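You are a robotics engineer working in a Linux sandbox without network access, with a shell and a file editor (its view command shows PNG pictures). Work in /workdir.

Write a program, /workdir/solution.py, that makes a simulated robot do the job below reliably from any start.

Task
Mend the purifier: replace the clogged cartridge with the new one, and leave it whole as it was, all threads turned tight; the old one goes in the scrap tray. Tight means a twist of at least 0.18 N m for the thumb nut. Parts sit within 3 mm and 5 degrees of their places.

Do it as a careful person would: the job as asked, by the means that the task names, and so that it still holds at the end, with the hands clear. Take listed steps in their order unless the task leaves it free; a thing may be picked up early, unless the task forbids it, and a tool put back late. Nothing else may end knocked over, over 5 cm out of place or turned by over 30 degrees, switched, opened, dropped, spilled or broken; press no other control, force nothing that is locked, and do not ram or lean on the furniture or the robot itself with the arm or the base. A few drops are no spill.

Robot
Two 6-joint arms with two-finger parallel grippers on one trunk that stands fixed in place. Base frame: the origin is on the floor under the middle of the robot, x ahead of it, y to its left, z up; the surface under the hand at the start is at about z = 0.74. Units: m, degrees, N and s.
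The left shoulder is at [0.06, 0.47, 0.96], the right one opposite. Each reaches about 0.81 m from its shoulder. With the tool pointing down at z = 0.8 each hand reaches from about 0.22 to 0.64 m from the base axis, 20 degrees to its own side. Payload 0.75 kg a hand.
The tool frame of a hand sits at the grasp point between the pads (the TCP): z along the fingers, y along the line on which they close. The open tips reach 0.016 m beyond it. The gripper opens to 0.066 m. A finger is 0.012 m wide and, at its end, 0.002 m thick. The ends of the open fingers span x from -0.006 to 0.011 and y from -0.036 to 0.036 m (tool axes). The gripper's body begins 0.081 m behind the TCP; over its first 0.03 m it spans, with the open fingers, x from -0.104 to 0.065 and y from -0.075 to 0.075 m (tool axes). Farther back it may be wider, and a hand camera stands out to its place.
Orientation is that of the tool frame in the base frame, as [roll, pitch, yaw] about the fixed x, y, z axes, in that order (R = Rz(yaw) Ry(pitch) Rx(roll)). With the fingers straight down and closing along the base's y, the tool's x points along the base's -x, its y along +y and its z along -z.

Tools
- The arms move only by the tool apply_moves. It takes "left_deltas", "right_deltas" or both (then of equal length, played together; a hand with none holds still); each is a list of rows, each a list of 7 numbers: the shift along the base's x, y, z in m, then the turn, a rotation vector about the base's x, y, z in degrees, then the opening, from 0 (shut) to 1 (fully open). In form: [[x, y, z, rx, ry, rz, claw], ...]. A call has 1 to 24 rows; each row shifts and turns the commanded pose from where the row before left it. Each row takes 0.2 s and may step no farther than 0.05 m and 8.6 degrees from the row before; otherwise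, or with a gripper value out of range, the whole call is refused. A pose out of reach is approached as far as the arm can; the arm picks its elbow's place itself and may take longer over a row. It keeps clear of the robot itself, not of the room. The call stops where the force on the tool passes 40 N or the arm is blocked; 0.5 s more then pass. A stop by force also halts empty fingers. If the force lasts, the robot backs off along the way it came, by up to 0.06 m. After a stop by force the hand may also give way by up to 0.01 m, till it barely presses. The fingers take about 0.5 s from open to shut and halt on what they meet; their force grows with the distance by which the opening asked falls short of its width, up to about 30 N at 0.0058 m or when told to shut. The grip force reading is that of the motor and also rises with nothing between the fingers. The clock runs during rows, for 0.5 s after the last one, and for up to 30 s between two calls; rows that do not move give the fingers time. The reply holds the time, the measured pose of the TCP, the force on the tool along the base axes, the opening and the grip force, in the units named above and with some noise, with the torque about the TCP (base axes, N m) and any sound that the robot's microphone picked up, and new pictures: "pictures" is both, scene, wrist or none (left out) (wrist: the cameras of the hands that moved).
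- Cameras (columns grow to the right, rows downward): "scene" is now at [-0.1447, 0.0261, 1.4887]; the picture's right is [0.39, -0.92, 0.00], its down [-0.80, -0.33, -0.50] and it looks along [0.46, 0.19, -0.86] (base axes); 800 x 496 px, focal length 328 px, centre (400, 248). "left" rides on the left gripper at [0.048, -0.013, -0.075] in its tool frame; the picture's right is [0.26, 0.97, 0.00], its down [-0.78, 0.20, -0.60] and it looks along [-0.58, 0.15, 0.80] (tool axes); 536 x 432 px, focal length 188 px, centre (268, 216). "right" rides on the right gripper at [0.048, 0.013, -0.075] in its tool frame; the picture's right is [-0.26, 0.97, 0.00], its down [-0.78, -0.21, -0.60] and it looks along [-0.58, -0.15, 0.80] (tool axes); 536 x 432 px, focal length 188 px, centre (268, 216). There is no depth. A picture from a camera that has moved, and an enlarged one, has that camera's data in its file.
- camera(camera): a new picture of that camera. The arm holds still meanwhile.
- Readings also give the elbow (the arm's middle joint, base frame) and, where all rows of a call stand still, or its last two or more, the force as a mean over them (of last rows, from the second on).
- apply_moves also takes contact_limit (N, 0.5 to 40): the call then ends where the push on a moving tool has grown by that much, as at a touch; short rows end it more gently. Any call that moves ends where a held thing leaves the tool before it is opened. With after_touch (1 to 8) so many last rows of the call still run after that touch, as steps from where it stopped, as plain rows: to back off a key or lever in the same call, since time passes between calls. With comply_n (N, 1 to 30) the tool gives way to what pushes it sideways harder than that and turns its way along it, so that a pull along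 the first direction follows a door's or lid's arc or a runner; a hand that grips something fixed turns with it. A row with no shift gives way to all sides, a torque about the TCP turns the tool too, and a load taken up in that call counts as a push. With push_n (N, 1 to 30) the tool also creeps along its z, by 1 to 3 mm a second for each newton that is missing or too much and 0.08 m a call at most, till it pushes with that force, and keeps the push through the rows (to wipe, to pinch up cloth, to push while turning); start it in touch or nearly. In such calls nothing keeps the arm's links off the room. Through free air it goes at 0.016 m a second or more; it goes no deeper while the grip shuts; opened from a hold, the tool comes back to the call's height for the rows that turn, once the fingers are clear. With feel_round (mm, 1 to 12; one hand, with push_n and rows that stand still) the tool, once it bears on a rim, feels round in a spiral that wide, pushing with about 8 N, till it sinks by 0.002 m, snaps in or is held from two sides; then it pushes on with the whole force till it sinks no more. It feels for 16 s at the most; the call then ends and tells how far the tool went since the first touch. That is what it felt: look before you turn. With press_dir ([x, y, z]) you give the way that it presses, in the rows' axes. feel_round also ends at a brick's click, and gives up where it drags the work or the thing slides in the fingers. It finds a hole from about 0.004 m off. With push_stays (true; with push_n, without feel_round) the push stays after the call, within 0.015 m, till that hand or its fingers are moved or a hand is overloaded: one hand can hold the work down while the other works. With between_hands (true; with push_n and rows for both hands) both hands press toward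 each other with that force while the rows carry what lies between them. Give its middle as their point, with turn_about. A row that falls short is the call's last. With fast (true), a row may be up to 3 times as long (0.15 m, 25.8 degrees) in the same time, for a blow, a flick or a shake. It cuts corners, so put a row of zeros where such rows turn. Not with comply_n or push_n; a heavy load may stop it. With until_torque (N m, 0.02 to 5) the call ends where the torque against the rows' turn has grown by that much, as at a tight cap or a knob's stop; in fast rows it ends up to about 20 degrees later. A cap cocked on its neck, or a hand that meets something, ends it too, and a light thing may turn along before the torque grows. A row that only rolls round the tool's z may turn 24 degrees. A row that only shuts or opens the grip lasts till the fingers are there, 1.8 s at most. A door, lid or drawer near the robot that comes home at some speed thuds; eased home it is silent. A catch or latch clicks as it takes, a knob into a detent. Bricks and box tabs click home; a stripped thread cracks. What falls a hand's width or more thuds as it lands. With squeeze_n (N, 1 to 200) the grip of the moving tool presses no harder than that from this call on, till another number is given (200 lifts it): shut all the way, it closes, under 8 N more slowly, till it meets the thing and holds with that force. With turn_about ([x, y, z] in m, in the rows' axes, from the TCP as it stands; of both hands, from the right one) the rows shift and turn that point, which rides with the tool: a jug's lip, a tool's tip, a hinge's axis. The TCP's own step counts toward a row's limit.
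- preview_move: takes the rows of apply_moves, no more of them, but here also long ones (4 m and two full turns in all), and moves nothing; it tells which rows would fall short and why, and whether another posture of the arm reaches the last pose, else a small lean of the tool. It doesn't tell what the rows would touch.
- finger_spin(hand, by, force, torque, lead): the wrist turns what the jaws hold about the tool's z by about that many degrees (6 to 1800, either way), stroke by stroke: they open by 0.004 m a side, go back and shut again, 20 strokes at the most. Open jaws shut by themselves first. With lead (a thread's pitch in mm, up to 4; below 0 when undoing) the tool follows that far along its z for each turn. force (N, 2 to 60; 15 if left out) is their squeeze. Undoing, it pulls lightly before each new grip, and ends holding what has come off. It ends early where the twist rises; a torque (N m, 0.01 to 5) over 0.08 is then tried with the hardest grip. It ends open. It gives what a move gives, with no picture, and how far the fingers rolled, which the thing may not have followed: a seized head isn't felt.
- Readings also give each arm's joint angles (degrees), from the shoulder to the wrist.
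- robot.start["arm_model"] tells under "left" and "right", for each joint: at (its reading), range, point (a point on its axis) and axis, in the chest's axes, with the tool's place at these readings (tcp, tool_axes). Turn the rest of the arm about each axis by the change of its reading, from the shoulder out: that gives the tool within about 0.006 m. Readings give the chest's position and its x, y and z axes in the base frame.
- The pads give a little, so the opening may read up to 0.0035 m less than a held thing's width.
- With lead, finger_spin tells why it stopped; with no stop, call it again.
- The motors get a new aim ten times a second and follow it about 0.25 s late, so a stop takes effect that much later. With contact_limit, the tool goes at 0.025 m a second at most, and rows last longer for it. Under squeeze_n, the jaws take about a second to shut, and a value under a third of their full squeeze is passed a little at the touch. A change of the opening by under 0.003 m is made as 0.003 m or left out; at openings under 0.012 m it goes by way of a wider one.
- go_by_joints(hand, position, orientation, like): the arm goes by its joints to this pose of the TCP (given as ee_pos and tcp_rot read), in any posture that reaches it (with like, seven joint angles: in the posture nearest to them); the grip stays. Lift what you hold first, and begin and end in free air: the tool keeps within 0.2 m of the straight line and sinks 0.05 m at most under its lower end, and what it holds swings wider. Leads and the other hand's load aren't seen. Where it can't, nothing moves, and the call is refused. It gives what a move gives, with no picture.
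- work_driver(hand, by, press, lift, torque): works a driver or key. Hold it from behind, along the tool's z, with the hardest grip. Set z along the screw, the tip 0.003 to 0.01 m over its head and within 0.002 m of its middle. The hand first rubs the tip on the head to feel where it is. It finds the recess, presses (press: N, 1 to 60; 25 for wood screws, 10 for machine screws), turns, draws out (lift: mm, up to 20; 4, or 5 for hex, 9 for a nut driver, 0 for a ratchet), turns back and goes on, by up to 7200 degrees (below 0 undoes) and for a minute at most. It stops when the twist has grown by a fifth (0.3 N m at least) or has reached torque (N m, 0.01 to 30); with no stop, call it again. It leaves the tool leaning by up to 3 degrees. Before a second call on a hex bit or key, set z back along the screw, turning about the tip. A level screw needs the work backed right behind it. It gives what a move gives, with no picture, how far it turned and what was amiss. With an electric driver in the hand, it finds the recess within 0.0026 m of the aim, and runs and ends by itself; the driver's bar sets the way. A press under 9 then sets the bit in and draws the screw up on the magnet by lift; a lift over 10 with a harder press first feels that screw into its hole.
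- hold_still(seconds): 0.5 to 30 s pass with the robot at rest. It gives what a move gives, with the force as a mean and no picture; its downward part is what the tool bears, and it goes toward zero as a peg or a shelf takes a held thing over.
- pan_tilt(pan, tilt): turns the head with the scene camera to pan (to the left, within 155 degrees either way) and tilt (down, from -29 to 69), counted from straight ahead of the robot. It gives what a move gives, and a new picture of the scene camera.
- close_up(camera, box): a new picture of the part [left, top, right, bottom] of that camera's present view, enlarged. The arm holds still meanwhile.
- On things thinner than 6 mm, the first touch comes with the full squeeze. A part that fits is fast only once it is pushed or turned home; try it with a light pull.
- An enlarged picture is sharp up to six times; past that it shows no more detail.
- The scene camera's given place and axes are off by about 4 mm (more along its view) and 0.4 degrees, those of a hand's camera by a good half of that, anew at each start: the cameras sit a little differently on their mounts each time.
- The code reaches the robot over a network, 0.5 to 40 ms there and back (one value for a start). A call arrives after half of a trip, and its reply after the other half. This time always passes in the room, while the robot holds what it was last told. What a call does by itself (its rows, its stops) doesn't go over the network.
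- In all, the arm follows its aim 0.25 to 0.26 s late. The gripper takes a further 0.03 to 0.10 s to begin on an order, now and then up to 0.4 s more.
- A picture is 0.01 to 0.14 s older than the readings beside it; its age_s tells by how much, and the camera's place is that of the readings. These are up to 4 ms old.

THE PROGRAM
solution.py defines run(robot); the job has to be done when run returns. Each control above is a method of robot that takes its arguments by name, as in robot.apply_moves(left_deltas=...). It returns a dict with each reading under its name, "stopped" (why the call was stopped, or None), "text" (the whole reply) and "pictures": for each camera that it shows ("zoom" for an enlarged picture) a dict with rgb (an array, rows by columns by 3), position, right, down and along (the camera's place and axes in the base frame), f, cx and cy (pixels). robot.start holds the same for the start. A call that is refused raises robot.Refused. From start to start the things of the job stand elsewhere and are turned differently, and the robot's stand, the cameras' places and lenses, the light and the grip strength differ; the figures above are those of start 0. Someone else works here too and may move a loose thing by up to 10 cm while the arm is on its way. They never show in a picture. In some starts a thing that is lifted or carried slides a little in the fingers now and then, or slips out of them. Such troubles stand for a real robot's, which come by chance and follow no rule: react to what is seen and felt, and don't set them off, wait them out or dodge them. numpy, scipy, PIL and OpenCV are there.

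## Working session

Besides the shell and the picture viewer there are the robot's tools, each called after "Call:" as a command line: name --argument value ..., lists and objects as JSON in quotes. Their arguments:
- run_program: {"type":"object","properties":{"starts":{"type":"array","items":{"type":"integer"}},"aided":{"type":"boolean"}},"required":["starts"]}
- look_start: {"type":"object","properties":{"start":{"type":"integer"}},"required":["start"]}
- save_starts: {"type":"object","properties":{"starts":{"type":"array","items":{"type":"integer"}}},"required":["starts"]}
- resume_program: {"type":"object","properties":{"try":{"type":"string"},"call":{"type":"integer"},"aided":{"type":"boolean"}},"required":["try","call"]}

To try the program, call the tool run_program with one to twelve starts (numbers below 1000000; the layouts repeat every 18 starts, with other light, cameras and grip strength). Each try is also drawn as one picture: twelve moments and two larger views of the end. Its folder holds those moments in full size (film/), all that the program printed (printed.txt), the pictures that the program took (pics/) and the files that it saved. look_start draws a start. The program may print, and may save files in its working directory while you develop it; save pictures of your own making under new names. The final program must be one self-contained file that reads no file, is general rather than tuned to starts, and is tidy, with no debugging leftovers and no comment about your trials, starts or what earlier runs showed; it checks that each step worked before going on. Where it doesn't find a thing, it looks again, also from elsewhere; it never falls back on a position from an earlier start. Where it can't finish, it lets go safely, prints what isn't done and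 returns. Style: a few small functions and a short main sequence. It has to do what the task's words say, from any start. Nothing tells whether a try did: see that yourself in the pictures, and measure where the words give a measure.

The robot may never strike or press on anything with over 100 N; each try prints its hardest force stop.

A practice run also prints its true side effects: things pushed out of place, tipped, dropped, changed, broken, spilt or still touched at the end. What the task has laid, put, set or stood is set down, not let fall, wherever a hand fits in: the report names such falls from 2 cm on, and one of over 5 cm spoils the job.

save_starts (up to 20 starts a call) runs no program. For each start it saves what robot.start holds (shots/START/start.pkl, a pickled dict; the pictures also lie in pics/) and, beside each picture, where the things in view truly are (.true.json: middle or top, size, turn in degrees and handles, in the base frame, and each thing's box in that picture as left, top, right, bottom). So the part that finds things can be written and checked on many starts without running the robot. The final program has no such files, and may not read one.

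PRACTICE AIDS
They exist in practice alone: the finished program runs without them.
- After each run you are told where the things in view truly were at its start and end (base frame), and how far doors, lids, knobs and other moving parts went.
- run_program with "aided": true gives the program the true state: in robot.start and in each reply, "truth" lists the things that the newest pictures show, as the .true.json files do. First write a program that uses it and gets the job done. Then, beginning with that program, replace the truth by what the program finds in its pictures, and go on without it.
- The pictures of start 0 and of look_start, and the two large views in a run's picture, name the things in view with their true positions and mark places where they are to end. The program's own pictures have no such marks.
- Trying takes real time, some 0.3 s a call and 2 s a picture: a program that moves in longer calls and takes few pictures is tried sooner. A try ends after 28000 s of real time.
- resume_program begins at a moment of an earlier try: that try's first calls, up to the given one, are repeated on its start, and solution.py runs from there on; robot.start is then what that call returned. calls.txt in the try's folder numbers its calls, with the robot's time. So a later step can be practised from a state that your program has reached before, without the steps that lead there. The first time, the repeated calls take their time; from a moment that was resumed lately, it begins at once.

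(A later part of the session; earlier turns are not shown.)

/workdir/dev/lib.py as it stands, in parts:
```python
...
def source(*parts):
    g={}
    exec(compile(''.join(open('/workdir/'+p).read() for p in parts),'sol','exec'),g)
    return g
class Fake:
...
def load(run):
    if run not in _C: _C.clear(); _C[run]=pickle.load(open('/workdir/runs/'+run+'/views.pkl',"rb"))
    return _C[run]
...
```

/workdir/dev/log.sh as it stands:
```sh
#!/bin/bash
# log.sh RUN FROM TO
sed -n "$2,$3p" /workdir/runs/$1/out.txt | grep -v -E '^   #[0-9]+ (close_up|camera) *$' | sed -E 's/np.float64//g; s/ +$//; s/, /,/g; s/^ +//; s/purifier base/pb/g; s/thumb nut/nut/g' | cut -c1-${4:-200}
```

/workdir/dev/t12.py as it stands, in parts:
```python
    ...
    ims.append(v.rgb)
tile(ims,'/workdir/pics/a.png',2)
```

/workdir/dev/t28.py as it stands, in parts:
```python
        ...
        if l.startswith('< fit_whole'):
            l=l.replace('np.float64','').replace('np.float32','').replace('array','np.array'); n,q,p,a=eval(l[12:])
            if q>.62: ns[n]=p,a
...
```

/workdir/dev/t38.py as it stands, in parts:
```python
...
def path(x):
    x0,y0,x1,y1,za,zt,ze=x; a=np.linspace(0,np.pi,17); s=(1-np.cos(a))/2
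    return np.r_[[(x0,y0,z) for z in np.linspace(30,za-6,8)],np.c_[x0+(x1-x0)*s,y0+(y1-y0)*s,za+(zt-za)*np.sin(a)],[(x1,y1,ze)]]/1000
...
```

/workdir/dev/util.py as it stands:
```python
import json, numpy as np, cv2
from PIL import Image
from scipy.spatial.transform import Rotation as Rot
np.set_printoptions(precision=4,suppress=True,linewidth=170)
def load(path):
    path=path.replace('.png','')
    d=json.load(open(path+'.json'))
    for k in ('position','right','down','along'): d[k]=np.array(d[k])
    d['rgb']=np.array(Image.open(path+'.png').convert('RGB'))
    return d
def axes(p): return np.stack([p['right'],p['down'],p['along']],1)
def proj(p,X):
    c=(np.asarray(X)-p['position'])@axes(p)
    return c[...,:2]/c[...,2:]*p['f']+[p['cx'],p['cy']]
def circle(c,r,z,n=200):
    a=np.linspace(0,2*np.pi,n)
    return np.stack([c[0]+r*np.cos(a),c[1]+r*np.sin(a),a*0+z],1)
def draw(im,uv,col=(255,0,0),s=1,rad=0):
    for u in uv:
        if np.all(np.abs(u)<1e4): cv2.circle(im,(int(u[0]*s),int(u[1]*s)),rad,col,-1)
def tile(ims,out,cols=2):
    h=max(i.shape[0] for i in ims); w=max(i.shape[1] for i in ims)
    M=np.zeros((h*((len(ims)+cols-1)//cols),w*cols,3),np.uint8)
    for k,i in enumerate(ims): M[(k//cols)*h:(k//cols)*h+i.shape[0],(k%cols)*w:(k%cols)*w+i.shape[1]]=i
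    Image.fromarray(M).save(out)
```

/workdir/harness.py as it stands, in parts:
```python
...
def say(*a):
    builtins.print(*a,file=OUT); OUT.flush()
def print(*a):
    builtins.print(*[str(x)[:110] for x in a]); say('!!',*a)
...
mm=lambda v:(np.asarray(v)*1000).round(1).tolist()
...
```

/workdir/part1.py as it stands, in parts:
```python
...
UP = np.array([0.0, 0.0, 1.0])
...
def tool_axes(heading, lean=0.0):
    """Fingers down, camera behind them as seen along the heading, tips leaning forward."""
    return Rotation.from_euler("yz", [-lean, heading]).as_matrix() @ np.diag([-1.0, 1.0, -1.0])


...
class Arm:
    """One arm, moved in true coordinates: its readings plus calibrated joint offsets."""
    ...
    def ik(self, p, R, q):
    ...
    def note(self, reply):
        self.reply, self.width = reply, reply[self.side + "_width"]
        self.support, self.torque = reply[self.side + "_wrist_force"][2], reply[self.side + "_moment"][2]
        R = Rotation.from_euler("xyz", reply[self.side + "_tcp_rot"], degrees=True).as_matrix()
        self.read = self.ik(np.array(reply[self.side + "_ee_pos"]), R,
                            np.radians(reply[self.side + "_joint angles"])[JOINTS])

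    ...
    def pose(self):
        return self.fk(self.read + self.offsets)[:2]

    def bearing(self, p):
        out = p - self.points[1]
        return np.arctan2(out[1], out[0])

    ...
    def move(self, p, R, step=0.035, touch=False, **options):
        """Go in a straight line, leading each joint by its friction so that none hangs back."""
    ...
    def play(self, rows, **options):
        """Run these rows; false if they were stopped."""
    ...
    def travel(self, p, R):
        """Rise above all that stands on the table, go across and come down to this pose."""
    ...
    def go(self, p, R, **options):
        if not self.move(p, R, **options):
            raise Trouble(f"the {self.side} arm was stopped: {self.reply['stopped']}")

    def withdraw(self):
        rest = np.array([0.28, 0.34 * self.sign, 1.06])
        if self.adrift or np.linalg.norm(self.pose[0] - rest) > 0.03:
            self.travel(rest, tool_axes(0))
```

```bash
cd /workdir && for r in runs/014_*; do echo "${r:9} $(grep '^< grip_nut' $r/out.txt | sed -E 's/np.float64//g; s/< grip_nut \(\[[^,]*, [^,]*, ([^]]*)\].*/\1/' | tr '\n' ' ')"; done;  for r in runs/015_*119 runs/015_*121; do echo "${r:9} $(grep '^< grip_nut' $r/out.txt | sed -E 's/np.float64//g; s/< grip_nut \(\[[^,]*, [^,]*, ([^]]*)\].*/\1/' | tr '\n' ' ')"; done; for r in runs/014_*; do echo "${r:9} $(grep -A0 '^< take' $r/out.txt | sed -E 's/np.float64//g; s/< take \(\[([^,]*), [^,]*, ([^]]*)\].*/\1,\2/' | tr '\n' ' ')"; done
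```

```text
start120 1.4 -3.4 -0.7 3.5 -1.2 -2.6 -1.0 -1.7 1.5 1.0 -4.3 -5.5 0.4 
start121 3.3 -0.7 0.2 -3.6 -1.4 0.7 -0.7 1.7 -1.6 0.1 -0.2 2.0 2.0 
start122 5.0 2.7 1.0 -0.7 -1.2 -0.8 -1.8 0.1 -0.3 0.1 -0.3 -1.0 -2.1 
start123 2.1 -5.0 -0.9 2.0 1.0 4.1 1.2 1.5 -2.6 1.2 -5.7 -0.5 3.0 
start124 -0.7 -0.2 -1.7 -0.6 -1.2 0.9 2.9 1.2 1.2 -1.5 0.7 0.6 -0.2 
start125 1.4 -4.6 4.7 -1.7 6.4 -0.6 -0.5 4.8 -2.6 0.3 -2.3 3.7 -4.4 2.0 
start127 2.0 -3.1 5.5 0.3 -1.7 4.8 -1.7 0.8 0.6 0.5 -1.7 2.9 1.9 
start128 8.0 -2.9 -1.6 -1.5 -0.2 -0.8 1.9 0.9 2.4 2.7 -7.4 -3.0 1.2 
start130 -2.1 -0.7 1.6 -4.7 -2.6 1.0 2.6 6.3 6.2 -10.6 4.5 6.1 -0.3 1.5 -3.5 
start134 -1.9 4.4 4.5 -0.8 -2.4 -2.8 -3.4 1.1 -3.4 -0.1 0.3 0.1 0.0 -0.7 
start135 2.2 -2.5 2.3 -1.5 0.1 1.7 0.5 1.9 -0.9 -2.7 2.8 -2.6 -0.0 
start137 3.0 -0.1 4.5 -3.5 -2.9 6.3 0.3 
start119 0.3 -4.0 6.0 -3.5 -1.6 1.8 3.9 2.4 -1.2 -2.5 2.5 1.1 0.6 4.1 3.2 6.8 -2.7 4.7 -3.1 7.2 -7.2 -0.8 3.5 
start121 2.1 0.4 -0.3 -1.8 -2.9 -0.5 3.7 -2.9 0.9 0.5 2.9 0.7 6.8 5.0 -5.6 4.4 0.7 1.8 -2.7 -3.8 -0.1 2.0 1.0 
start120 12.7,102.4 -- 5.0,22.2 -- 3.9,18.6 -- 10.2,56.1 -- 3.9,53.9 -- 9.9,53.9 -- 4.5,18.9 -- 4.6,21.9 -- 13.8,103.8 -- 0.1,21.9 
start121 3.7,104.0 -- 5.7,21.1 -- 2.3,18.7 -- 2.6,55.3 -- 3.5,54.6 -- 3.7,55.3 -- 3.1,18.8 -- 3.7,21.5 -- 3.3,103.6 -- -0.9,22.0 
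start122 2.3,102.1 -- 4.9,23.0 -- 3.0,18.9 -- 2.6,55.2 -- 2.6,56.5 -- 3.8,55.4 -- 2.1,17.8 -- 5.1,21.9 -- 4.1,104.7 -- -0.6,22.3 
start123 49.5,11.1 -- 2.3,54.1 -- 3.7,54.4 -- 12.9,102.5 -- 7.6,24.5 -- 3.4,18.1 -- 10.8,56.1 -- 2.6,54.1 -- 6.9,54.3 -- 1.4,18.5 -- 5.4,21.4 -- 11.3,103.1 -- 3.8,22.9 
start124 47.7,9.5 -- 3.9,55.7 -- 2.6,54.6 -- 3.1,104.0 -- 3.2,19.9 -- 4.1,18.9 -- 3.0,54.4 -- 3.6,53.7 -- 1.9,54.2 -- 2.8,18.6 -- 2.2,21.2 -- 3.9,103.8 -- 0.6,22.6 
start125 5.9,105.2 -- 2.3,19.8 -- 7.1,20.9 -- 6.4,56.0 -- 3.0,56.0 -- 2.3,55.3 -- 2.9,18.8 -- 2.9,21.4 -- 3.2,104.1 -- -3.2,21.3 
start127 47.6,9.0 -- 3.4,53.6 -- 3.8,55.2 -- 2.3,104.4 -- 3.5,21.3 -- 2.1,17.0 -- 2.8,53.8 -- 2.6,55.2 -- 7.2,55.7 -- 3.4,18.8 -- 1.5,19.9 -- 5.7,106.5 -- -0.4,22.3 
start128 3.7,54.9 -- 2.9,55.4 -- 14.5,104.2 -- 4.2,19.1 -- 4.3,18.6 -- 5.8,52.2 -- 8.2,54.9 -- 3.1,18.8 -- 6.5,21.9 -- 14.4,103.5 -- -0.7,21.5 
start130 49.7,11.4 -- 3.0,53.9 -- 2.0,55.5 -- 22.7,102.0 -- 7.6,21.5 -- 4.3,18.8 -- 13.7,55.0 -- 3.5,55.5 -- 13.4,53.7 -- 4.8,19.4 -- 4.2,24.0 -- 21.4,100.3 -- 3.0,22.9 
start134 48.8,10.3 -- 2.1,54.5 -- 5.1,54.9 -- 5.4,102.2 -- 4.1,19.7 -- 4.2,19.6 -- 1.7,55.7 -- 4.1,54.2 -- 1.3,53.9 -- 5.2,20.4 -- 1.9,21.3 -- 2.9,104.1 -- 3.1,23.6 
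start135 2.0,53.8 -- 2.4,55.4 -- 2.6,103.9 -- 3.0,20.8 -- 3.1,17.4 -- 4.1,56.4 -- 2.9,54.7 -- 1.1,18.6 -- 5.1,21.6 -- 3.0,103.9 -- 6.0,23.6 
start137 2.5,102.6 -- 3.1,20.1 -- 3.5,17.5 -- 3.4,54.9 
```

```bash
cd /workdir/dev && cat > t26.py <<'EOF'
# reconstruct aim from rows; dump lag data of the worker arm
from lib import *
from scipy.spatial.transform import Rotation as Ro
g=source('part1.py','part2.py')
def lagdata(run):
    V,start,tape,F=load(run); out={}
    for side in ('left','right'):
        a=g['Arm'](Fake(start),side); aim=None; rows=[]
        for n,(name,kw,r) in enumerate(tape):
            if side+'_ee_pos' not in r: continue
            before=a.read.copy(); a.note(r)
            if name=='go_by_joints' and kw['hand']==side:
                p,R=np.array(kw['position']),Ro.from_euler('xyz',kw['orientation'],degrees=True).as_matrix(); aim=a.ik(p,R,a.read)
            elif side+'_deltas' in kw and aim is not None:
                if r['stopped']: aim=None; continue
                old=aim.copy(); path=[aim]
                for row in kw[side+'_deltas']:
                    p=p+row[:3]; R=g['turn'](np.radians(row[3:6]))@R; aim=a.ik(p,R,aim); path.append(aim)
                rows.append(dict(n=n,aim=aim,old=old,read=a.read.copy(),before=before,F=r[side+'_wrist_force'],w=r[side+'_width'],rows=len(path)-1,path=np.array(path),t=r['clock']))
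        out[side]=rows
    return out
if __name__=='__main__':
    import os
    for run in sys.argv[1:]:
        pickle.dump(lagdata(run),open(f'/tmp/lag_{run}.pkl','wb'))
EOF
python t26.py 014_start130 014_start128 014_start124 014_start125 014_start120 014_start122 014_start134 014_start135 015_start119 && cat > t27.py <<'EOF'
import pickle,sys,numpy as np
import matplotlib; matplotlib.use('Agg'); import matplotlib.pyplot as plt
runs=sys.argv[1:]
fig,ax=plt.subplots(len(runs),2,figsize=(16,3*len(runs)))
for k,run in enumerate(runs):
    D=pickle.load(open(f'/tmp/lag_{run}.pkl','rb')); rows=max(D.values(),key=len)
    for c,j in enumerate((1,2)):
        n=np.array([r['n'] for r in rows]); lag=np.degrees([r['aim'][j]-r['read'][j] for r in rows]); mv=np.degrees([r['read'][j]-r['before'][j] for r in rows])
        ok=np.array([abs(r['F'][2])<5.5 for r in rows])
        for m,col in (((mv>0.1)&(mv<1.5),'orange'),(mv>=1.5,'r'),((mv<-0.1)&(mv>-1.5),'c'),(mv<=-1.5,'b'),(abs(mv)<=0.1,'0.7')):
            ax[k,c].plot(n[m&ok],lag[m&ok],'.',color=col,ms=4)
        ax[k,c].set_title(f'{run} j{j}',fontsize=8); ax[k,c].grid()
plt.tight_layout(); plt.savefig('/workdir/pics/a.png',dpi=90)
EOF
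python t27.py 014_start130 014_start128 014_start124 015_start119
```

```text
Traceback (most recent call last):
  File "/workdir/dev/t27.py", line 2, in <module>
    import matplotlib; matplotlib.use('Agg'); import matplotlib.pyplot as plt
    ^^^^^^^^^^^^^^^^^
ModuleNotFoundError: No module named 'matplotlib'
```

```bash
cd /workdir/dev && cat > t27.py <<'EOF'
import pickle,sys,numpy as np,cv2
runs=sys.argv[1:]; W,H=800,260
im=np.full((H*len(runs),2*W,3),255,np.uint8)
for k,run in enumerate(runs):
    D=pickle.load(open(f'/tmp/lag_{run}.pkl','rb')); rows=max(D.values(),key=len); N=rows[-1]['n']
    for c,j in enumerate((1,2)):
        Y=lambda v:int(k*H+H*(0.8-np.clip(v,-2.4,.8))/3.2)
        for v in np.arange(-2,0.6,0.5): cv2.line(im,(c*W,Y(v)),(c*W+W-10,Y(v)),(220,220,220)); cv2.putText(im,str(v),(c*W,Y(v)),0,0.35,(0,0,0))
        cv2.putText(im,f'{run} j{j}',(c*W+40,k*H+15),0,0.5,(0,0,0))
        for r in rows:
            if abs(r['F'][2])>5.5: continue
            lag=np.degrees(r['aim'][j]-r['read'][j]); mv=np.degrees(r['read'][j]-r['before'][j])
            col=(0,0,255) if mv>1.5 else (0,160,255) if mv>.1 else (255,0,0) if mv<-1.5 else (200,200,0) if mv<-.1 else (170,170,170)
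            cv2.circle(im,(int(c*W+30+(W-50)*r['n']/N),Y(lag)),2,col,-1)
cv2.imwrite('/workdir/pics/a.png',im)
EOF
python t27.py 014_start130 014_start128 014_start124 015_start119
```

```text
(no output)
```

View /workdir/pics/a.png

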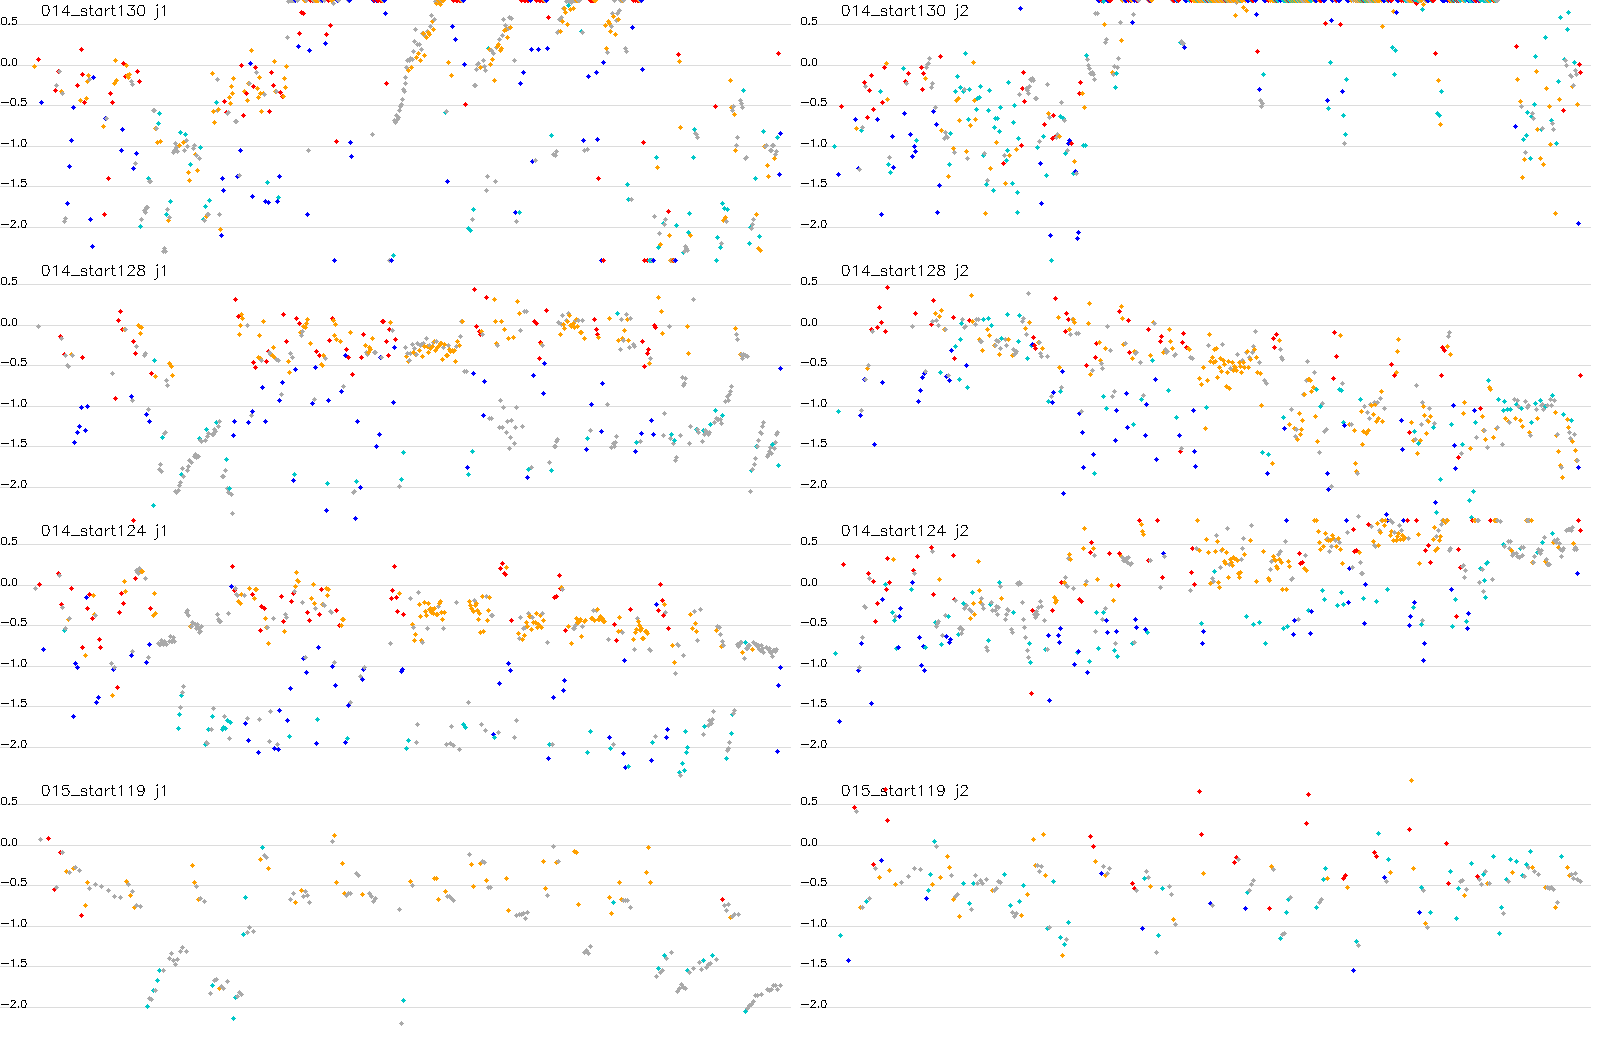

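```bash
cd /workdir/dev && cat > t28.py <<'EOF'
import pickle,sys,numpy as np
np.set_printoptions(precision=2,suppress=True,linewidth=170,floatmode='fixed',sign=' ')
D=pickle.load(open(f'/tmp/lag_{sys.argv[1]}.pkl','rb')); rows=max(D.values(),key=len)
for r in rows:
    if int(sys.argv[2])<=r['n']<=int(sys.argv[3]):
        k=[0,1,2,4]
        print(r['n'],'%2d'%r['rows'],'daim',np.degrees(r['aim']-r['old'])[k],'dread',np.degrees(r['read']-r['before'])[k],'lag',np.degrees(r['aim']-r['read'])[k],r['F'],r['w'])
EOF
python t28.py 015_start119 28 100
```

```text
28  4 daim [-0.20  0.64  1.62 -2.33] dread [-0.02  0.36  2.00 -2.47] lag [-0.11 -0.47  0.30 -0.49] [1.1, -1.1, 1.2] 0.043
29  7 daim [ 0.00 -0.00  0.00 -0.00] dread [-0.00  0.07  0.62 -0.38] lag [-0.11 -0.54 -0.32 -0.11] [-0.7, 2.2, -0.4] 0.043
32  4 daim [-0.00  0.00 -0.00  0.00] dread [-0.01 -0.05  0.17 -0.06] lag [-0.10 -0.49 -0.49 -0.06] [-1.5, 2.9, 0.0] 0.043
35  4 daim [-0.00  0.00 -0.00  0.00] dread [-0.01  0.02 -0.03  0.17] lag [-0.10 -0.51 -0.46 -0.23] [-2.2, 3.9, 0.4] 0.043
38  4 daim [ 0.00 -0.00  0.00 -0.00] dread [-0.01  0.05 -0.07  0.08] lag [-0.09 -0.56 -0.39 -0.31] [-2.8, 3.6, -0.5] 0.043
41  4 daim [-0.00  0.00 -0.00  0.00] dread [ 0.02  0.06 -0.10  0.04] lag [-0.10 -0.63 -0.29 -0.35] [-1.3, 2.8, -1.0] 0.043
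44 14 daim [ 0.00 -0.00  0.00 -0.00] dread [-0.09  0.01  0.01 -0.71] lag [-0.01 -0.64 -0.30  0.36] [0.6, -1.7, 0.3] 0.043
47  4 daim [ 0.05  1.08 -2.91  1.30] dread [-0.03  0.89 -2.55  1.80] lag [ 0.06 -0.45 -0.66 -0.14] [-2.5, 4.7, -0.4] 0.043
48  2 daim [ 0.07  0.00 -0.00 -0.52] dread [ 0.01  0.04 -0.10 -0.41] lag [ 0.12 -0.49 -0.56 -0.26] [-2.4, 2.9, 0.4] 0.043
49  2 daim [ 0.00  0.00 -0.00  0.80] dread [ 0.10  0.13 -0.20  0.65] lag [ 0.02 -0.62 -0.36 -0.10] [-2.2, 2.9, -0.3] 0.043
50  1 daim [-0.00 -0.00  0.00 -0.00] dread [ 0.10 -0.05  0.13 -0.20] lag [-0.08 -0.57 -0.49  0.09] [0.6, -2.1, 4.4] 0.026
51 22 daim [-0.00  0.00 -0.00  0.00] dread [ 0.13  0.20 -0.53  0.59] lag [-0.21 -0.77  0.04 -0.49] [-3.0, 4.1, -0.1] 0.0262
52  1 daim [ 0.00 -0.00  0.00 -0.00] dread [-0.10 -0.03  0.06 -0.04] lag [-0.11 -0.75 -0.02 -0.46] [-1.4, 2.3, 1.0] 0.0433
54 14 daim [ 0.00 -0.00  0.00 -0.00] dread [ 0.00  0.01  0.38 -0.59] lag [-0.11 -0.76 -0.40  0.14] [-0.2, 1.1, -0.8] 0.0433
57  4 daim [-0.01 -1.42  0.83 -0.54] dread [ 0.01 -0.18  0.57 -0.31] lag [-0.13 -1.99 -0.14 -0.08] [4.1, -8.5, -0.4] 0.0433
58  2 daim [-0.17  0.00 -0.00 -0.32] dread [-0.03 -0.10  0.14 -0.37] lag [-0.28 -1.89 -0.28 -0.03] [5.1, -7.3, -0.7] 0.0433
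59  2 daim [-0.13  0.00 -0.00  0.00] dread [-0.04  0.00  0.09 -0.10] lag [-0.37 -1.90 -0.37  0.07] [4.8, -7.2, -0.8] 0.0433
60  2 daim [-0.10 -0.00  0.00 -0.00] dread [-0.16 -0.10  0.30 -0.20] lag [-0.30 -1.80 -0.67  0.27] [3.8, -7.2, -0.6] 0.0433
61  1 daim [-0.00  0.00 -0.00  0.00] dread [ 0.14 -0.00 -0.04 -0.02] lag [-0.44 -1.80 -0.63  0.29] [4.4, -8.0, 0.2] 0.0267
62 22 daim [-0.00  0.00 -0.00  0.00] dread [ 0.18 -0.13 -0.02 -0.09] lag [-0.62 -1.67 -0.61  0.38] [1.9, -8.0, 0.3] 0.0265
63  1 daim [ 0.00 -0.00  0.00 -0.00] dread [-0.42 -0.12  0.27 -0.05] lag [-0.20 -1.55 -0.87  0.43] [1.7, -2.3, -0.4] 0.0435
65 14 daim [ 0.00 -0.00  0.00 -0.00] dread [-0.06  0.00 -0.40  0.64] lag [-0.13 -1.55 -0.48 -0.21] [0.1, -1.0, -1.1] 0.0435
68  4 daim [ 0.10  0.09 -1.35  1.24] dread [ 0.01 -0.06 -1.11  0.99] lag [-0.05 -1.40 -0.72  0.04] [-1.6, 2.4, -1.2] 0.0435
69  2 daim [ 0.08 -0.00  0.00  0.25] dread [ 0.02 -0.07  0.07 -0.10] lag [ 0.01 -1.33 -0.80  0.38] [1.7, -1.6, -1.4] 0.0435
70  2 daim [ 0.08 -0.00  0.00  0.15] dread [ 0.01  0.09 -0.32  0.63] lag [ 0.08 -1.42 -0.48 -0.11] [-1.5, 3.5, -1.4] 0.0435
71  2 daim [ 0.05  0.00 -0.00  0.00] dread [ 0.08  0.05 -0.10  0.04] lag [ 0.05 -1.47 -0.38 -0.15] [-1.2, 2.3, -1.9] 0.0435
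72  1 daim [ 0.00  0.00 -0.00  0.00] dread [ 0.27 -0.06  0.10 -0.22] lag [-0.22 -1.41 -0.47  0.07] [0.8, -1.7, -0.3] 0.0262
73 22 daim [-0.00  0.00 -0.00  0.00] dread [ 0.37 -0.10 -0.04 -0.09] lag [-0.58 -1.31 -0.43  0.16] [0.7, -3.3, -0.2] 0.0262
74  1 daim [ 0.00 -0.00  0.00 -0.00] dread [-0.52 -0.06  0.04  0.20] lag [-0.07 -1.26 -0.47 -0.04] [-0.9, 1.0, -1.2] 0.0433
76  1 daim [-0.00  0.00 -0.00  0.00] dread [ 0.02  0.05 -0.05 -0.24] lag [-0.08 -1.31 -0.42  0.20] [2.1, -3.3, 0.3] 0.0433
79  4 daim [ 0.43  1.46  0.51 -0.75] dread [ 0.16  0.41  0.65 -0.88] lag [ 0.19 -0.26 -0.56  0.33] [0.0, 1.4, 0.8] 0.0433
80  2 daim [ 0.12 -0.00  0.00 -0.25] dread [ 0.21  0.21 -0.00 -0.02] lag [ 0.10 -0.46 -0.56  0.11] [-2.7, 3.4, 0.5] 0.0433
81  1 daim [-0.00  0.00 -0.00  0.00] dread [ 0.21  0.04 -0.02  0.02] lag [-0.11 -0.51 -0.54  0.09] [-0.1, 0.1, 5.4] 0.0262
82 22 daim [ 0.00 -0.00  0.00 -0.00] dread [-0.01  0.16 -0.09  0.14] lag [-0.10 -0.67 -0.45 -0.05] [-1.9, 3.0, -0.5] 0.0262
83  1 daim [-0.00  0.00 -0.00  0.00] dread [-0.01 -0.01  0.02 -0.04] lag [-0.08 -0.66 -0.47 -0.01] [-3.6, 4.8, -1.0] 0.0433
85 14 daim [-0.00  0.00 -0.00  0.00] dread [-0.02  0.03 -0.11  0.21] lag [-0.06 -0.69 -0.36 -0.22] [-1.2, 4.1, -0.2] 0.0433
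88  4 daim [-0.19 -1.11 -0.56  1.10] dread [-0.26  0.02 -0.16  0.76] lag [ 0.01 -1.82 -0.75  0.12] [-0.4, -1.0, -2.3] 0.0433
89  2 daim [-0.04  0.00 -0.00 -1.25] dread [-0.02 -0.10  0.08 -1.19] lag [-0.02 -1.72 -0.83  0.07] [2.2, -5.0, -1.2] 0.0433
90  2 daim [ 0.00 -0.00  0.00  0.61] dread [-0.01 -0.05  0.05 -0.00] lag [-0.00 -1.67 -0.88  0.69] [2.8, -4.2, -1.4] 0.0433
91  2 daim [ 0.00 -0.00  0.00  0.14] dread [ 0.02 -0.02 -0.04  0.32] lag [-0.02 -1.66 -0.84  0.51] [1.7, -1.9, -1.8] 0.0433
92  1 daim [-0.00  0.00 -0.00  0.00] dread [ 0.30  0.11 -0.14  0.31] lag [-0.31 -1.76 -0.70  0.20] [-0.8, 1.4, -3.4] 0.0269
93 22 daim [ 0.00 -0.00  0.00 -0.00] dread [-0.01 -0.02  0.18  0.42] lag [-0.31 -1.74 -0.87 -0.21] [-1.2, 0.9, -0.2] 0.0269
94  1 daim [-0.00  0.00 -0.00  0.00] dread [-0.15  0.02 -0.37  0.11] lag [-0.16 -1.77 -0.50 -0.32] [-0.1, -0.2, -1.8] 0.0428
96  1 daim [-0.00  0.00 -0.00  0.00] dread [-0.01 -0.09  0.11 -0.20] lag [-0.15 -1.68 -0.61 -0.13] [0.5, -1.9, 0.0] 0.0428
99  4 daim [ 0.15 -0.60  0.89 -0.59] dread [ 0.01 -0.13  0.20 -0.48] lag [-0.01 -2.14  0.07 -0.23] [4.0, -7.3, -0.7] 0.0428
100  2 daim [ 0.00  0.00 -0.00  1.03] dread [ 0.00 -0.26  0.33  1.10] lag [-0.02 -1.88 -0.26 -0.31] [2.5, -3.0, -1.4] 0.0428
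```

```bash
cd /workdir/dev && cat > t29.py <<'EOF'
import pickle,sys,numpy as np,glob
for f in sorted(glob.glob('/tmp/lag_*.pkl')):
    D=pickle.load(open(f,'rb')); rows=max(D.values(),key=len); s=''
    for j in (0,1,2,3,4):
        S=[(r['n'],np.sign(r['read'][j]-r['before'][j]),np.degrees(r['aim'][j]-r['read'][j])) for r in rows
           if abs(r['F'][2])<5.5 and 0.25<abs(np.degrees(r['read'][j]-r['before'][j]))<5 and (r['aim'][j]-r['old'][j])*(r['read'][j]-r['before'][j])>0 and abs(r['aim'][5]-r['old'][5])<0.3
           and np.all(np.diff(r['path'][:,j])*np.sign(r['aim'][j]-r['old'][j])>-1e-3)]
        H=[(a[2]-b[2])*a[1]/2 for a,b in zip(S,S[1:]) if a[1]!=b[1] and b[0]-a[0]<25]
        same=[a[2]-b[2] for a,b in zip(S,S[1:]) if a[1]==b[1] and b[0]-a[0]<8]
        s+=f' j{j}: {np.median(H) if H else 0:.2f}±{np.std(H) if H else 0:.2f}({len(H)}) s{np.std(same) if same else 0:.2f}'
    print(f[9:-4],s)
EOF
python t29.py
```

```text
014_start120  j0: 0.01±0.11(19) s0.29 j1: 0.83±0.17(28) s0.26 j2: 0.38±0.25(73) s0.47 j3: -0.05±0.16(23) s0.25 j4: 0.12±0.20(64) s0.37
014_start122  j0: 0.06±0.16(17) s0.34 j1: 0.76±0.15(29) s0.18 j2: 0.31±0.23(58) s0.30 j3: -0.00±0.10(11) s0.24 j4: 0.11±0.21(46) s0.33
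014_start124  j0: 0.08±0.07(14) s0.09 j1: 0.75±0.15(31) s0.16 j2: 0.37±0.15(64) s0.26 j3: -0.01±0.17(28) s0.34 j4: 0.14±0.19(47) s0.20
014_start125  j0: 0.03±0.09(17) s0.16 j1: 0.73±0.16(25) s0.17 j2: 0.28±0.17(93) s0.31 j3: 0.02±0.08(17) s0.27 j4: 0.06±0.20(70) s0.26
014_start128  j0: 0.02±0.15(15) s0.32 j1: 0.68±0.23(17) s0.19 j2: 0.39±0.32(55) s0.35 j3: 0.00±0.24(27) s0.36 j4: 0.18±0.20(47) s0.30
014_start130  j0: 0.05±0.09(14) s0.14 j1: 0.78±0.84(43) s0.68 j2: 0.07±0.52(98) s1.12 j3: 0.01±0.20(41) s0.43 j4: -0.03±0.37(75) s0.42
014_start134  j0: 0.06±0.07(12) s0.16 j1: 0.82±0.18(27) s0.16 j2: 0.27±0.18(73) s0.29 j3: 0.07±0.09(18) s0.21 j4: 0.15±0.18(56) s0.29
014_start135  j0: 0.06±0.14(17) s0.37 j1: 0.71±0.14(34) s0.19 j2: 0.34±0.22(83) s0.30 j3: 0.01±0.12(33) s0.29 j4: 0.19±0.19(71) s0.25
015_start119  j0: -0.04±0.07(2) s0.00 j1: 0.69±0.00(1) s0.29 j2: 0.29±0.26(31) s0.31 j3: 0.06±0.08(7) s0.00 j4: 0.08±0.17(42) s0.27
```

```bash
cd /workdir && N=$(grep -n '^> pick  left clogged' runs/014_start123/out.txt | cut -d: -f1); dev/log.sh 014_start123 $N $((N+16)) 150; N=$(grep -n '^> pick  left clogged' runs/014_start134/out.txt | cut -d: -f1); dev/log.sh 014_start134 $N $((N+15)) 150;  N=$(grep -n '^> pick  left carbon' runs/014_start130/out.txt | head -1| cut -d: -f1); dev/log.sh 014_start130 $N $((N+28)) 150; grep -n '!!' runs/014_start130/out.txt
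```

```text
> pick  left clogged cartridge
#296 t=401.0 l p=[303.4,208.2,87.9] F=[1.1,-1.3,-2.8] Mz=0.01 j4=122.9 j7=-0.4 w=0.0559
#297 t=402.7 l p=[302.4,208.9,184.4] F=[0.2,-0.5,-2.1] Mz=-0.04 j4=115.9 j7=-0.3 w=0.0559
#298 t=405.1 l p=[388.6,35.8,179.5] F=[-4.0,5.1,-1.0] Mz=0.0 j4=61.3 j7=16.4 w=0.0559
fit@299 q=0.82 moved=[0.2,0.1,-0.2] at=[398.5,32.2,0.5] axis=[0.2,-0.1,1000.0]
#300 t=406.7 l p=[396.1,33.1,115.6] F=[0.0,-1.7,1.5] Mz=0.01 j4=64.6 j7=16.1 w=0.0559
fit@301 q=0.80 moved=[-0.3,-0.1,0.1] at=[398.2,32.1,0.6] axis=[0.5,-0.2,1000.0]
#302 t=408.1 l p=[398.0,32.1,101.6] F=[-0.1,0.2,1.0] Mz=-0.01 j4=65.1 j7=16.2 w=0.0559
#303 t=409.2 l p=[399.8,31.5,89.4] F=[-0.2,1.6,1.5] Mz=0.01 j4=65.8 j7=16.3 w=0.0559
#304 t=410.2 l p=[400.3,28.9,87.5] F=[-3.5,3.8,1.1] Mz=0.02 j4=65.4 j7=16.2 w=0.0559
> take  left clogged cartridge
#305 t=411.6 l p=[400.8,28.1,87.5] F=[-3.7,4.7,1.5] Mz=0.01 j4=65.2 j7=16.1 w=0.037
< take ([10.8,0.2,56.1],[-113.0,-5.3,-993.6])
#306 t=415.5 l p=[401.6,29.6,205.8] F=[1.3,-0.6,-2.6] Mz=0.01 j4=51.2 j7=15.4 w=0.037
> scrap  clogged cartridge
> pick  left clogged cartridge
#283 t=399.2 l p=[268.7,206.5,90.5] F=[0.6,-0.5,-2.3] Mz=0.0 j4=123.5 j7=58.6 w=0.0559
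#284 t=400.9 l p=[269.1,205.1,184.8] F=[0.1,0.4,-3.1] Mz=0.0 j4=116.0 j7=57.9 w=0.0559
#285 t=406.3 l p=[417.6,87.8,179.3] F=[-4.4,3.6,-0.8] Mz=0.01 j4=61.9 j7=-90.7 w=0.0559
#286 t=407.2 l p=[417.7,87.8,179.3] F=[-5.0,3.2,-1.5] Mz=0.04 j4=61.9 j7=-90.7 w=0.0559
fit@287 q=0.89 moved=[-2.8,-0.3,0.3] at=[416.9,88.5,1.6] axis=[-0.7,0.2,1000.0]
#288 t=408.9 l p=[414.3,89.0,116.0] F=[0.1,-0.6,2.0] Mz=0.0 j4=69.8 j7=-90.8 w=0.0559
fit@289 q=0.82 moved=[0.6,0.5,0.0] at=[417.4,89.0,1.7] axis=[-0.5,0.6,1000.0]
#290 t=410.3 l p=[416.0,85.2,104.4] F=[-3.3,2.8,0.5] Mz=-0.02 j4=69.9 j7=-91.4 w=0.0559
#291 t=411.6 l p=[414.9,88.2,88.9] F=[0.2,-1.0,1.5] Mz=0.01 j4=71.4 j7=-91.3 w=0.0559
#292 t=412.6 l p=[416.9,86.5,87.5] F=[-3.3,3.0,0.7] Mz=0.01 j4=70.7 j7=-91.2 w=0.0559
> take  left clogged cartridge
#293 t=414.0 l p=[417.6,86.1,87.4] F=[-3.2,3.0,1.7] Mz=-0.02 j4=70.7 j7=-91.1 w=0.037
< take ([1.7,-0.3,55.7],[2.9,6.4,-1000.0])
> pick  left carbon block
#239 t=331.9 l p=[377.7,141.3,153.4] F=[1.4,-2.3,-1.1] Mz=0.0 j4=99.9 j7=-2.1 w=0.0559
#240 t=333.2 l p=[378.3,141.0,184.0] F=[0.6,0.7,-2.8] Mz=0.0 j4=97.1 j7=-2.1 w=0.0559
#241 t=335.1 l p=[479.7,100.0,215.6] F=[-4.1,5.0,-1.5] Mz=-0.01 j4=59.2 j7=-19.8 w=0.0559
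fit@242 q=0.89 moved=[0.8,0.7,-0.8] at=[490.8,84.4,-0.3] axis=[-0.4,-1.1,1000.0]
#243 t=336.8 l p=[485.7,91.7,149.4] F=[-0.9,0.6,1.2] Mz=-0.01 j4=63.0 j7=-20.0 w=0.0559
fit@244 q=0.87 moved=[-0.3,0.1,0.3] at=[490.5,84.4,0.0] axis=[-0.4,-1.3,1000.0]
#245 t=338.2 l p=[490.2,85.5,137.2] F=[-4.9,4.4,-0.6] Mz=0.02 j4=61.8 j7=-20.0 w=0.0559
#246 t=339.5 l p=[489.3,85.0,122.7] F=[0.4,-1.1,0.6] Mz=-0.04 j4=63.1 j7=-20.0 w=0.0559
#247 t=340.5 l p=[491.7,82.0,120.7] F=[-5.3,4.4,-0.8] Mz=-0.02 j4=61.5 j7=-20.0 w=0.0559
> take  left carbon block
#248 t=341.9 l p=[491.4,81.5,120.7] F=[-3.8,3.6,0.1] Mz=0.01 j4=61.5 j7=-20.0 w=0.0382
< take ([7.6,0.1,21.5],[-210.5,-4.6,-977.6])
#249 t=344.0 l p=[489.9,82.7,171.1] F=[1.2,-0.7,-3.1] Mz=-0.03 j4=56.4 j7=-19.4 w=0.0382
> set_down  left
#250 t=345.4 l p=[489.0,83.9,183.8] F=[0.3,-0.3,-2.4] Mz=-0.02 j4=55.0 j7=-19.3 w=0.0382
#251 t=348.1 l p=[250.4,144.8,191.3] F=[3.3,-3.9,-0.4] Mz=-0.05 j4=114.1 j7=-39.9 w=0.0382
#252 t=350.0 l p=[250.6,146.4,61.4] F=[-0.4,-0.7,1.4] Mz=-0.05 j4=122.5 j7=-46.9 w=0.0382
> see_held left
fit@253 q=0.80 moved=[0.1,-1.2,0.1] at=[250.7,148.1,38.8] axis=[-3.8,-1.2,1000.0]
< see_held ([8.0,0.2,21.5],[-208.7,-4.6,-978.0])
#254 t=351.6 l p=[249.6,146.7,32.7] F=[1.0,-1.1,1.4] Mz=-0.02 j4=123.1 j7=-49.3 w=0.0382
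> lower left
#255 t=352.6 l p=[250.1,144.1,31.4] F=[-1.9,1.1,2.3] Mz=-0.01 j4=122.8 j7=-50.3 w=0.0382
#256 t=353.5 l p=[249.5,146.2,28.5] F=[0.0,-0.6,0.6] Mz=-0.01 j4=123.3 j7=-50.1 w=0.0382
#257 t=354.4 l p=[250.8,144.3,26.9] F=[-1.7,1.6,2.6] Mz=0.03 j4=122.8 j7=-50.1 w=0.0382
726:!! Mishap: the fingers bear on something before they have the carbon block
932:!! Mishap: the fingers missed the thumb nut
```

```bash
cd /workdir && cat > dev/exp_move.py <<'EOF'


def _exp(robot):
    global FRICTION
    arm = Arm(robot, "left")
    Arm(robot, "right").withdraw()
    rng = np.random.default_rng(0)
    R = tool_axes(np.radians(-56))
    arm.travel(np.array([0.35, 0.04, 1.0]), R)
    for k in range(8):
        arm.play([[0] * 6 + [1]]); r = arm.reply
        say('REST', r['left_ee_pos'], r['left_tcp_rot'], r['left_joint angles'], np.degrees(arm.read).round(2))
    def learn(self, way):
        seen = self.aim - self.sag - self.read
        self.sag = self.sag + GAIN * (seen - np.where(way == 0, np.clip(seen, -BAND, BAND), way * FRICTION))
    Arm.learn = learn
    BAND = np.radians([0.06, 0.8, 0.4, 0.1, 0.2, 0.1])
    for tag, fr, GAIN in (('A.8', (.06, .72, .5, .1, .22, .1), .8), ('B.8', (.05, .74, .33, .03, .13, .1), .8), ('B.4', (.05, .74, .33, .03, .13, .1), .4), ('C.4', (.04, .72, .2, .0, .06, .1), .4)):
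        FRICTION = np.radians(fr)
        for base in ((0.35, 0.04), (0.27, 0.25), (0.41, 0.1)):
            p = np.r_[base, 0.94] + rng.normal(0, 0.004, 3); R = tool_axes(arm.bearing(p) + rng.uniform(-1, 1))
            E = []
            arm.travel(p + UP * 0.1, R); arm.travel(p + UP * 0.032, R)
            for back in (0.016, 0.004, 0):
                arm.go(p + UP * back, R, step=0.006); E.append(arm.pose[0] - p - UP * back)
            for k in range(1, 9):
                arm.move(p - UP * 0.0025 * k, R, touch=True); E.append(arm.pose[0] - p + UP * 0.0025 * k)
            p = p - UP * 0.02
            for k in range(4):
                p = p + rng.normal(0, 0.002, 3); arm.move(p, R); E.append(arm.pose[0] - p)
            say('ERR', tag, json.dumps(mm(E)))
_run = _exp
EOF
cat part1.py part2.py part3.py harness.py dev/exp_move.py > solution.py
```

```text
(no output)
```

Call:
run_program --starts '[119,120,125,134]'

```text
start 119: the program ran to its end; ended at 245 s after 219 calls; force stops 0; side effects: none; picture: runs/016_start119/film.png
truly, at the start (base frame, m): purifier base middle [0.354, 0.022, 0.811], turned -75.0 degrees; carbon block middle [0.352, 0.029, 0.849], turned -75.0 degrees; clear housing middle [0.352, 0.029, 0.812], turned -75.0 degrees; housing lid middle [0.352, 0.029, 0.864], turned -75.0 degrees; new cartridge middle [0.4, 0.278, 0.78], turned -64.0 degrees; thumb nut middle [0.352, 0.029, 0.879], turned -75.0 degrees; clogged cartridge middle [0.352, 0.029, 0.8], turned -75.0 degrees; filter scrap top [0.341, -0.286, 0.744], turned -102.0 degrees; leaflet middle [0.552, -0.209, 0.873], turned -91.0 degrees; parts board middle [0.372, 0.25, 0.752], turned -98.0 degrees; scrap tray middle [0.341, -0.286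, 0.755], turned -102.0 degrees
truly, at the end (base frame, m): purifier base middle [0.354, 0.022, 0.811], turned -75.0 degrees; centring ring middle [0.352, 0.029, 0.766], turned -75.0 degrees; centring ring middle [0.352, 0.029, 0.834], turned -75.0 degrees; carbon block middle [0.352, 0.029, 0.849], turned -75.0 degrees; clear housing middle [0.352, 0.029, 0.812], turned -75.0 degrees; housing lid middle [0.352, 0.029, 0.864], turned -75.0 degrees; new cartridge middle [0.4, 0.278, 0.78], turned -64.0 degrees; thumb nut middle [0.352, 0.029, 0.879], turned -75.0 degrees; clogged cartridge middle [0.352, 0.029, 0.8], turned -75.0 degrees; filter scrap top [0.341, -0.286, 0.744], turned -102.0 degrees; parts board middle [0.372, 0.25, 0.752], turned -98.0 degrees; scrap tray middle [0.341, -0.286, 0.755], turned -102.0 degrees; leaflet middle [0.552, -0.209, 0.873], turned -91.0 degrees; blue towel middle [0.789, 0.182, 0.77], its own corners [[0.863, 0.287, 0.754], [0.781, 0.2, 0.741], [0.786, 0.036, 0.741], [0.717, 0.216, 0.741]], 15% lying open

start 120: the program ran to its end; ended at 253 s after 221 calls; force stops 0; side effects: none; picture: runs/016_start120/film.png
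truly, at the start (base frame, m): purifier base middle [0.363, 0.015, 0.811], turned -75.0 degrees; centring ring middle [0.361, 0.022, 0.766], turned -75.0 degrees; centring ring middle [0.361, 0.022, 0.834], turned -75.0 degrees; carbon block middle [0.361, 0.022, 0.849], turned -75.0 degrees; clear housing middle [0.361, 0.022, 0.812], turned -75.0 degrees; housing lid middle [0.361, 0.022, 0.864], turned -75.0 degrees; new cartridge middle [0.394, 0.259, 0.78], turned -158.0 degrees; thumb nut middle [0.361, 0.022, 0.879], turned -75.0 degrees; clogged cartridge middle [0.361, 0.022, 0.8], turned -75.0 degrees; filter scrap top [0.344, -0.233, 0.744], turned -124.0 degrees; scrap tray middle [0.344, -0.233, 0.755], turned -124.0 degrees; leaflet middle [0.619, -0.181, 0.873], turned -81.0 degrees; parts board middle [0.411, 0.3, 0.752], turned -95.0 degrees
truly, at the end (base frame, m): purifier base middle [0.363, 0.015, 0.811], turned -75.0 degrees; centring ring middle [0.361, 0.022, 0.766], turned -75.0 degrees; centring ring middle [0.361, 0.022, 0.834], turned -75.0 degrees; carbon block middle [0.361, 0.022, 0.849], turned -75.0 degrees; clear housing middle [0.361, 0.022, 0.812], turned -75.0 degrees; housing lid middle [0.361, 0.022, 0.864], turned -75.0 degrees; new cartridge middle [0.394, 0.259, 0.78], turned -158.0 degrees; thumb nut middle [0.361, 0.022, 0.879], turned -75.0 degrees; clogged cartridge middle [0.361, 0.022, 0.8], turned -75.0 degrees; filter scrap top [0.344, -0.233, 0.744], turned -124.0 degrees; parts board middle [0.411, 0.3, 0.752], turned -95.0 degrees; scrap tray middle [0.344, -0.233, 0.755], turned -124.0 degrees; leaflet middle [0.619, -0.181, 0.873], turned -81.0 degrees

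start 125: the program ran to its end; ended at 246 s after 218 calls; force stops 0; side effects: none; picture: runs/016_start125/film.png
truly, at the start (base frame, m): purifier base middle [0.361, 0.06, 0.811], turned -76.0 degrees; centring ring middle [0.359, 0.067, 0.766], turned -76.0 degrees; centring ring middle [0.359, 0.067, 0.834], turned -76.0 degrees; carbon block middle [0.359, 0.067, 0.849], turned -76.0 degrees; clear housing middle [0.359, 0.067, 0.812], turned -76.0 degrees; housing lid middle [0.359, 0.067, 0.864], turned -76.0 degrees; new cartridge middle [0.401, 0.265, 0.78], turned 110.0 degrees; thumb nut middle [0.359, 0.067, 0.879], turned -76.0 degrees; clogged cartridge middle [0.359, 0.067, 0.8], turned -76.0 degrees; filter scrap top [0.397, -0.268, 0.744], turned -112.0 degrees; parts board middle [0.408, 0.3, 0.752], turned -90.0 degrees; scrap tray middle [0.397, -0.268, 0.755], turned -112.0 degrees; leaflet middle [0.608, -0.133, 0.873], turned -90.0 degrees
truly, at the end (base frame, m): purifier base middle [0.361, 0.06, 0.811], turned -76.0 degrees; centring ring middle [0.359, 0.067, 0.766], turned -76.0 degrees; centring ring middle [0.359, 0.067, 0.834], turned -76.0 degrees; carbon block middle [0.359, 0.067, 0.849], turned -76.0 degrees; clear housing middle [0.359, 0.067, 0.812], turned -76.0 degrees; housing lid middle [0.359, 0.067, 0.864], turned -76.0 degrees; new cartridge middle [0.401, 0.265, 0.78], turned 110.0 degrees; thumb nut middle [0.359, 0.067, 0.879], turned -76.0 degrees; clogged cartridge middle [0.359, 0.067, 0.8], turned -76.0 degrees; filter scrap top [0.397, -0.268, 0.744], turned -112.0 degrees; parts board middle [0.408, 0.3, 0.752], turned -90.0 degrees; leaflet middle [0.608, -0.133, 0.873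], turned -90.0 degrees; scrap tray middle [0.397, -0.268, 0.755], turned -112.0 degrees

start 134: the program ran to its end; ended at 250 s after 219 calls; force stops 0; side effects: none; picture: runs/016_start134/film.png
truly, at the start (base frame, m): purifier base middle [0.424, 0.094, 0.811], turned -24.0 degrees; carbon block middle [0.417, 0.097, 0.849], turned -24.0 degrees; clear housing middle [0.417, 0.097, 0.812], turned -24.0 degrees; housing lid middle [0.417, 0.097, 0.864], turned -24.0 degrees; new cartridge middle [0.403, 0.359, 0.759], turned 173.0 degrees; thumb nut middle [0.417, 0.097, 0.879], turned -24.0 degrees; clogged cartridge middle [0.417, 0.097, 0.8], turned -24.0 degrees; filter scrap top [0.339, -0.302, 0.744], turned -83.0 degrees; parts board middle [0.373, 0.253, 0.752], turned -90.0 degrees; leaflet middle [0.545, -0.222, 0.873], turned -88.0 degrees; scrap tray middle [0.339, -0.302, 0.755], turned -83.0 degrees
truly, at the end (base frame, m): purifier base middle [0.424, 0.094, 0.811], turned -24.0 degrees; centring ring middle [0.417, 0.097, 0.766], turned -24.0 degrees; centring ring middle [0.417, 0.097, 0.834], turned -24.0 degrees; carbon block middle [0.417, 0.097, 0.849], turned -24.0 degrees; clear housing middle [0.417, 0.097, 0.812], turned -24.0 degrees; housing lid middle [0.417, 0.097, 0.864], turned -24.0 degrees; new cartridge middle [0.403, 0.359, 0.759], turned 173.0 degrees; thumb nut middle [0.417, 0.097, 0.879], turned -24.0 degrees; clogged cartridge middle [0.417, 0.097, 0.8], turned -24.0 degrees; filter scrap top [0.339, -0.302, 0.744], turned -83.0 degrees; parts board middle [0.373, 0.253, 0.752], turned -90.0 degrees; scrap tray middle [0.339, -0.302, 0.755], turned -83.0 degrees; leaflet middle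 [0.545, -0.222, 0.873], turned -88.0 degrees; blue towel middle [0.789, 0.182, 0.77], its own corners [[0.863, 0.287, 0.754], [0.781, 0.2, 0.741], [0.786, 0.036, 0.741], [0.717, 0.216, 0.741]], 15% lying open
```

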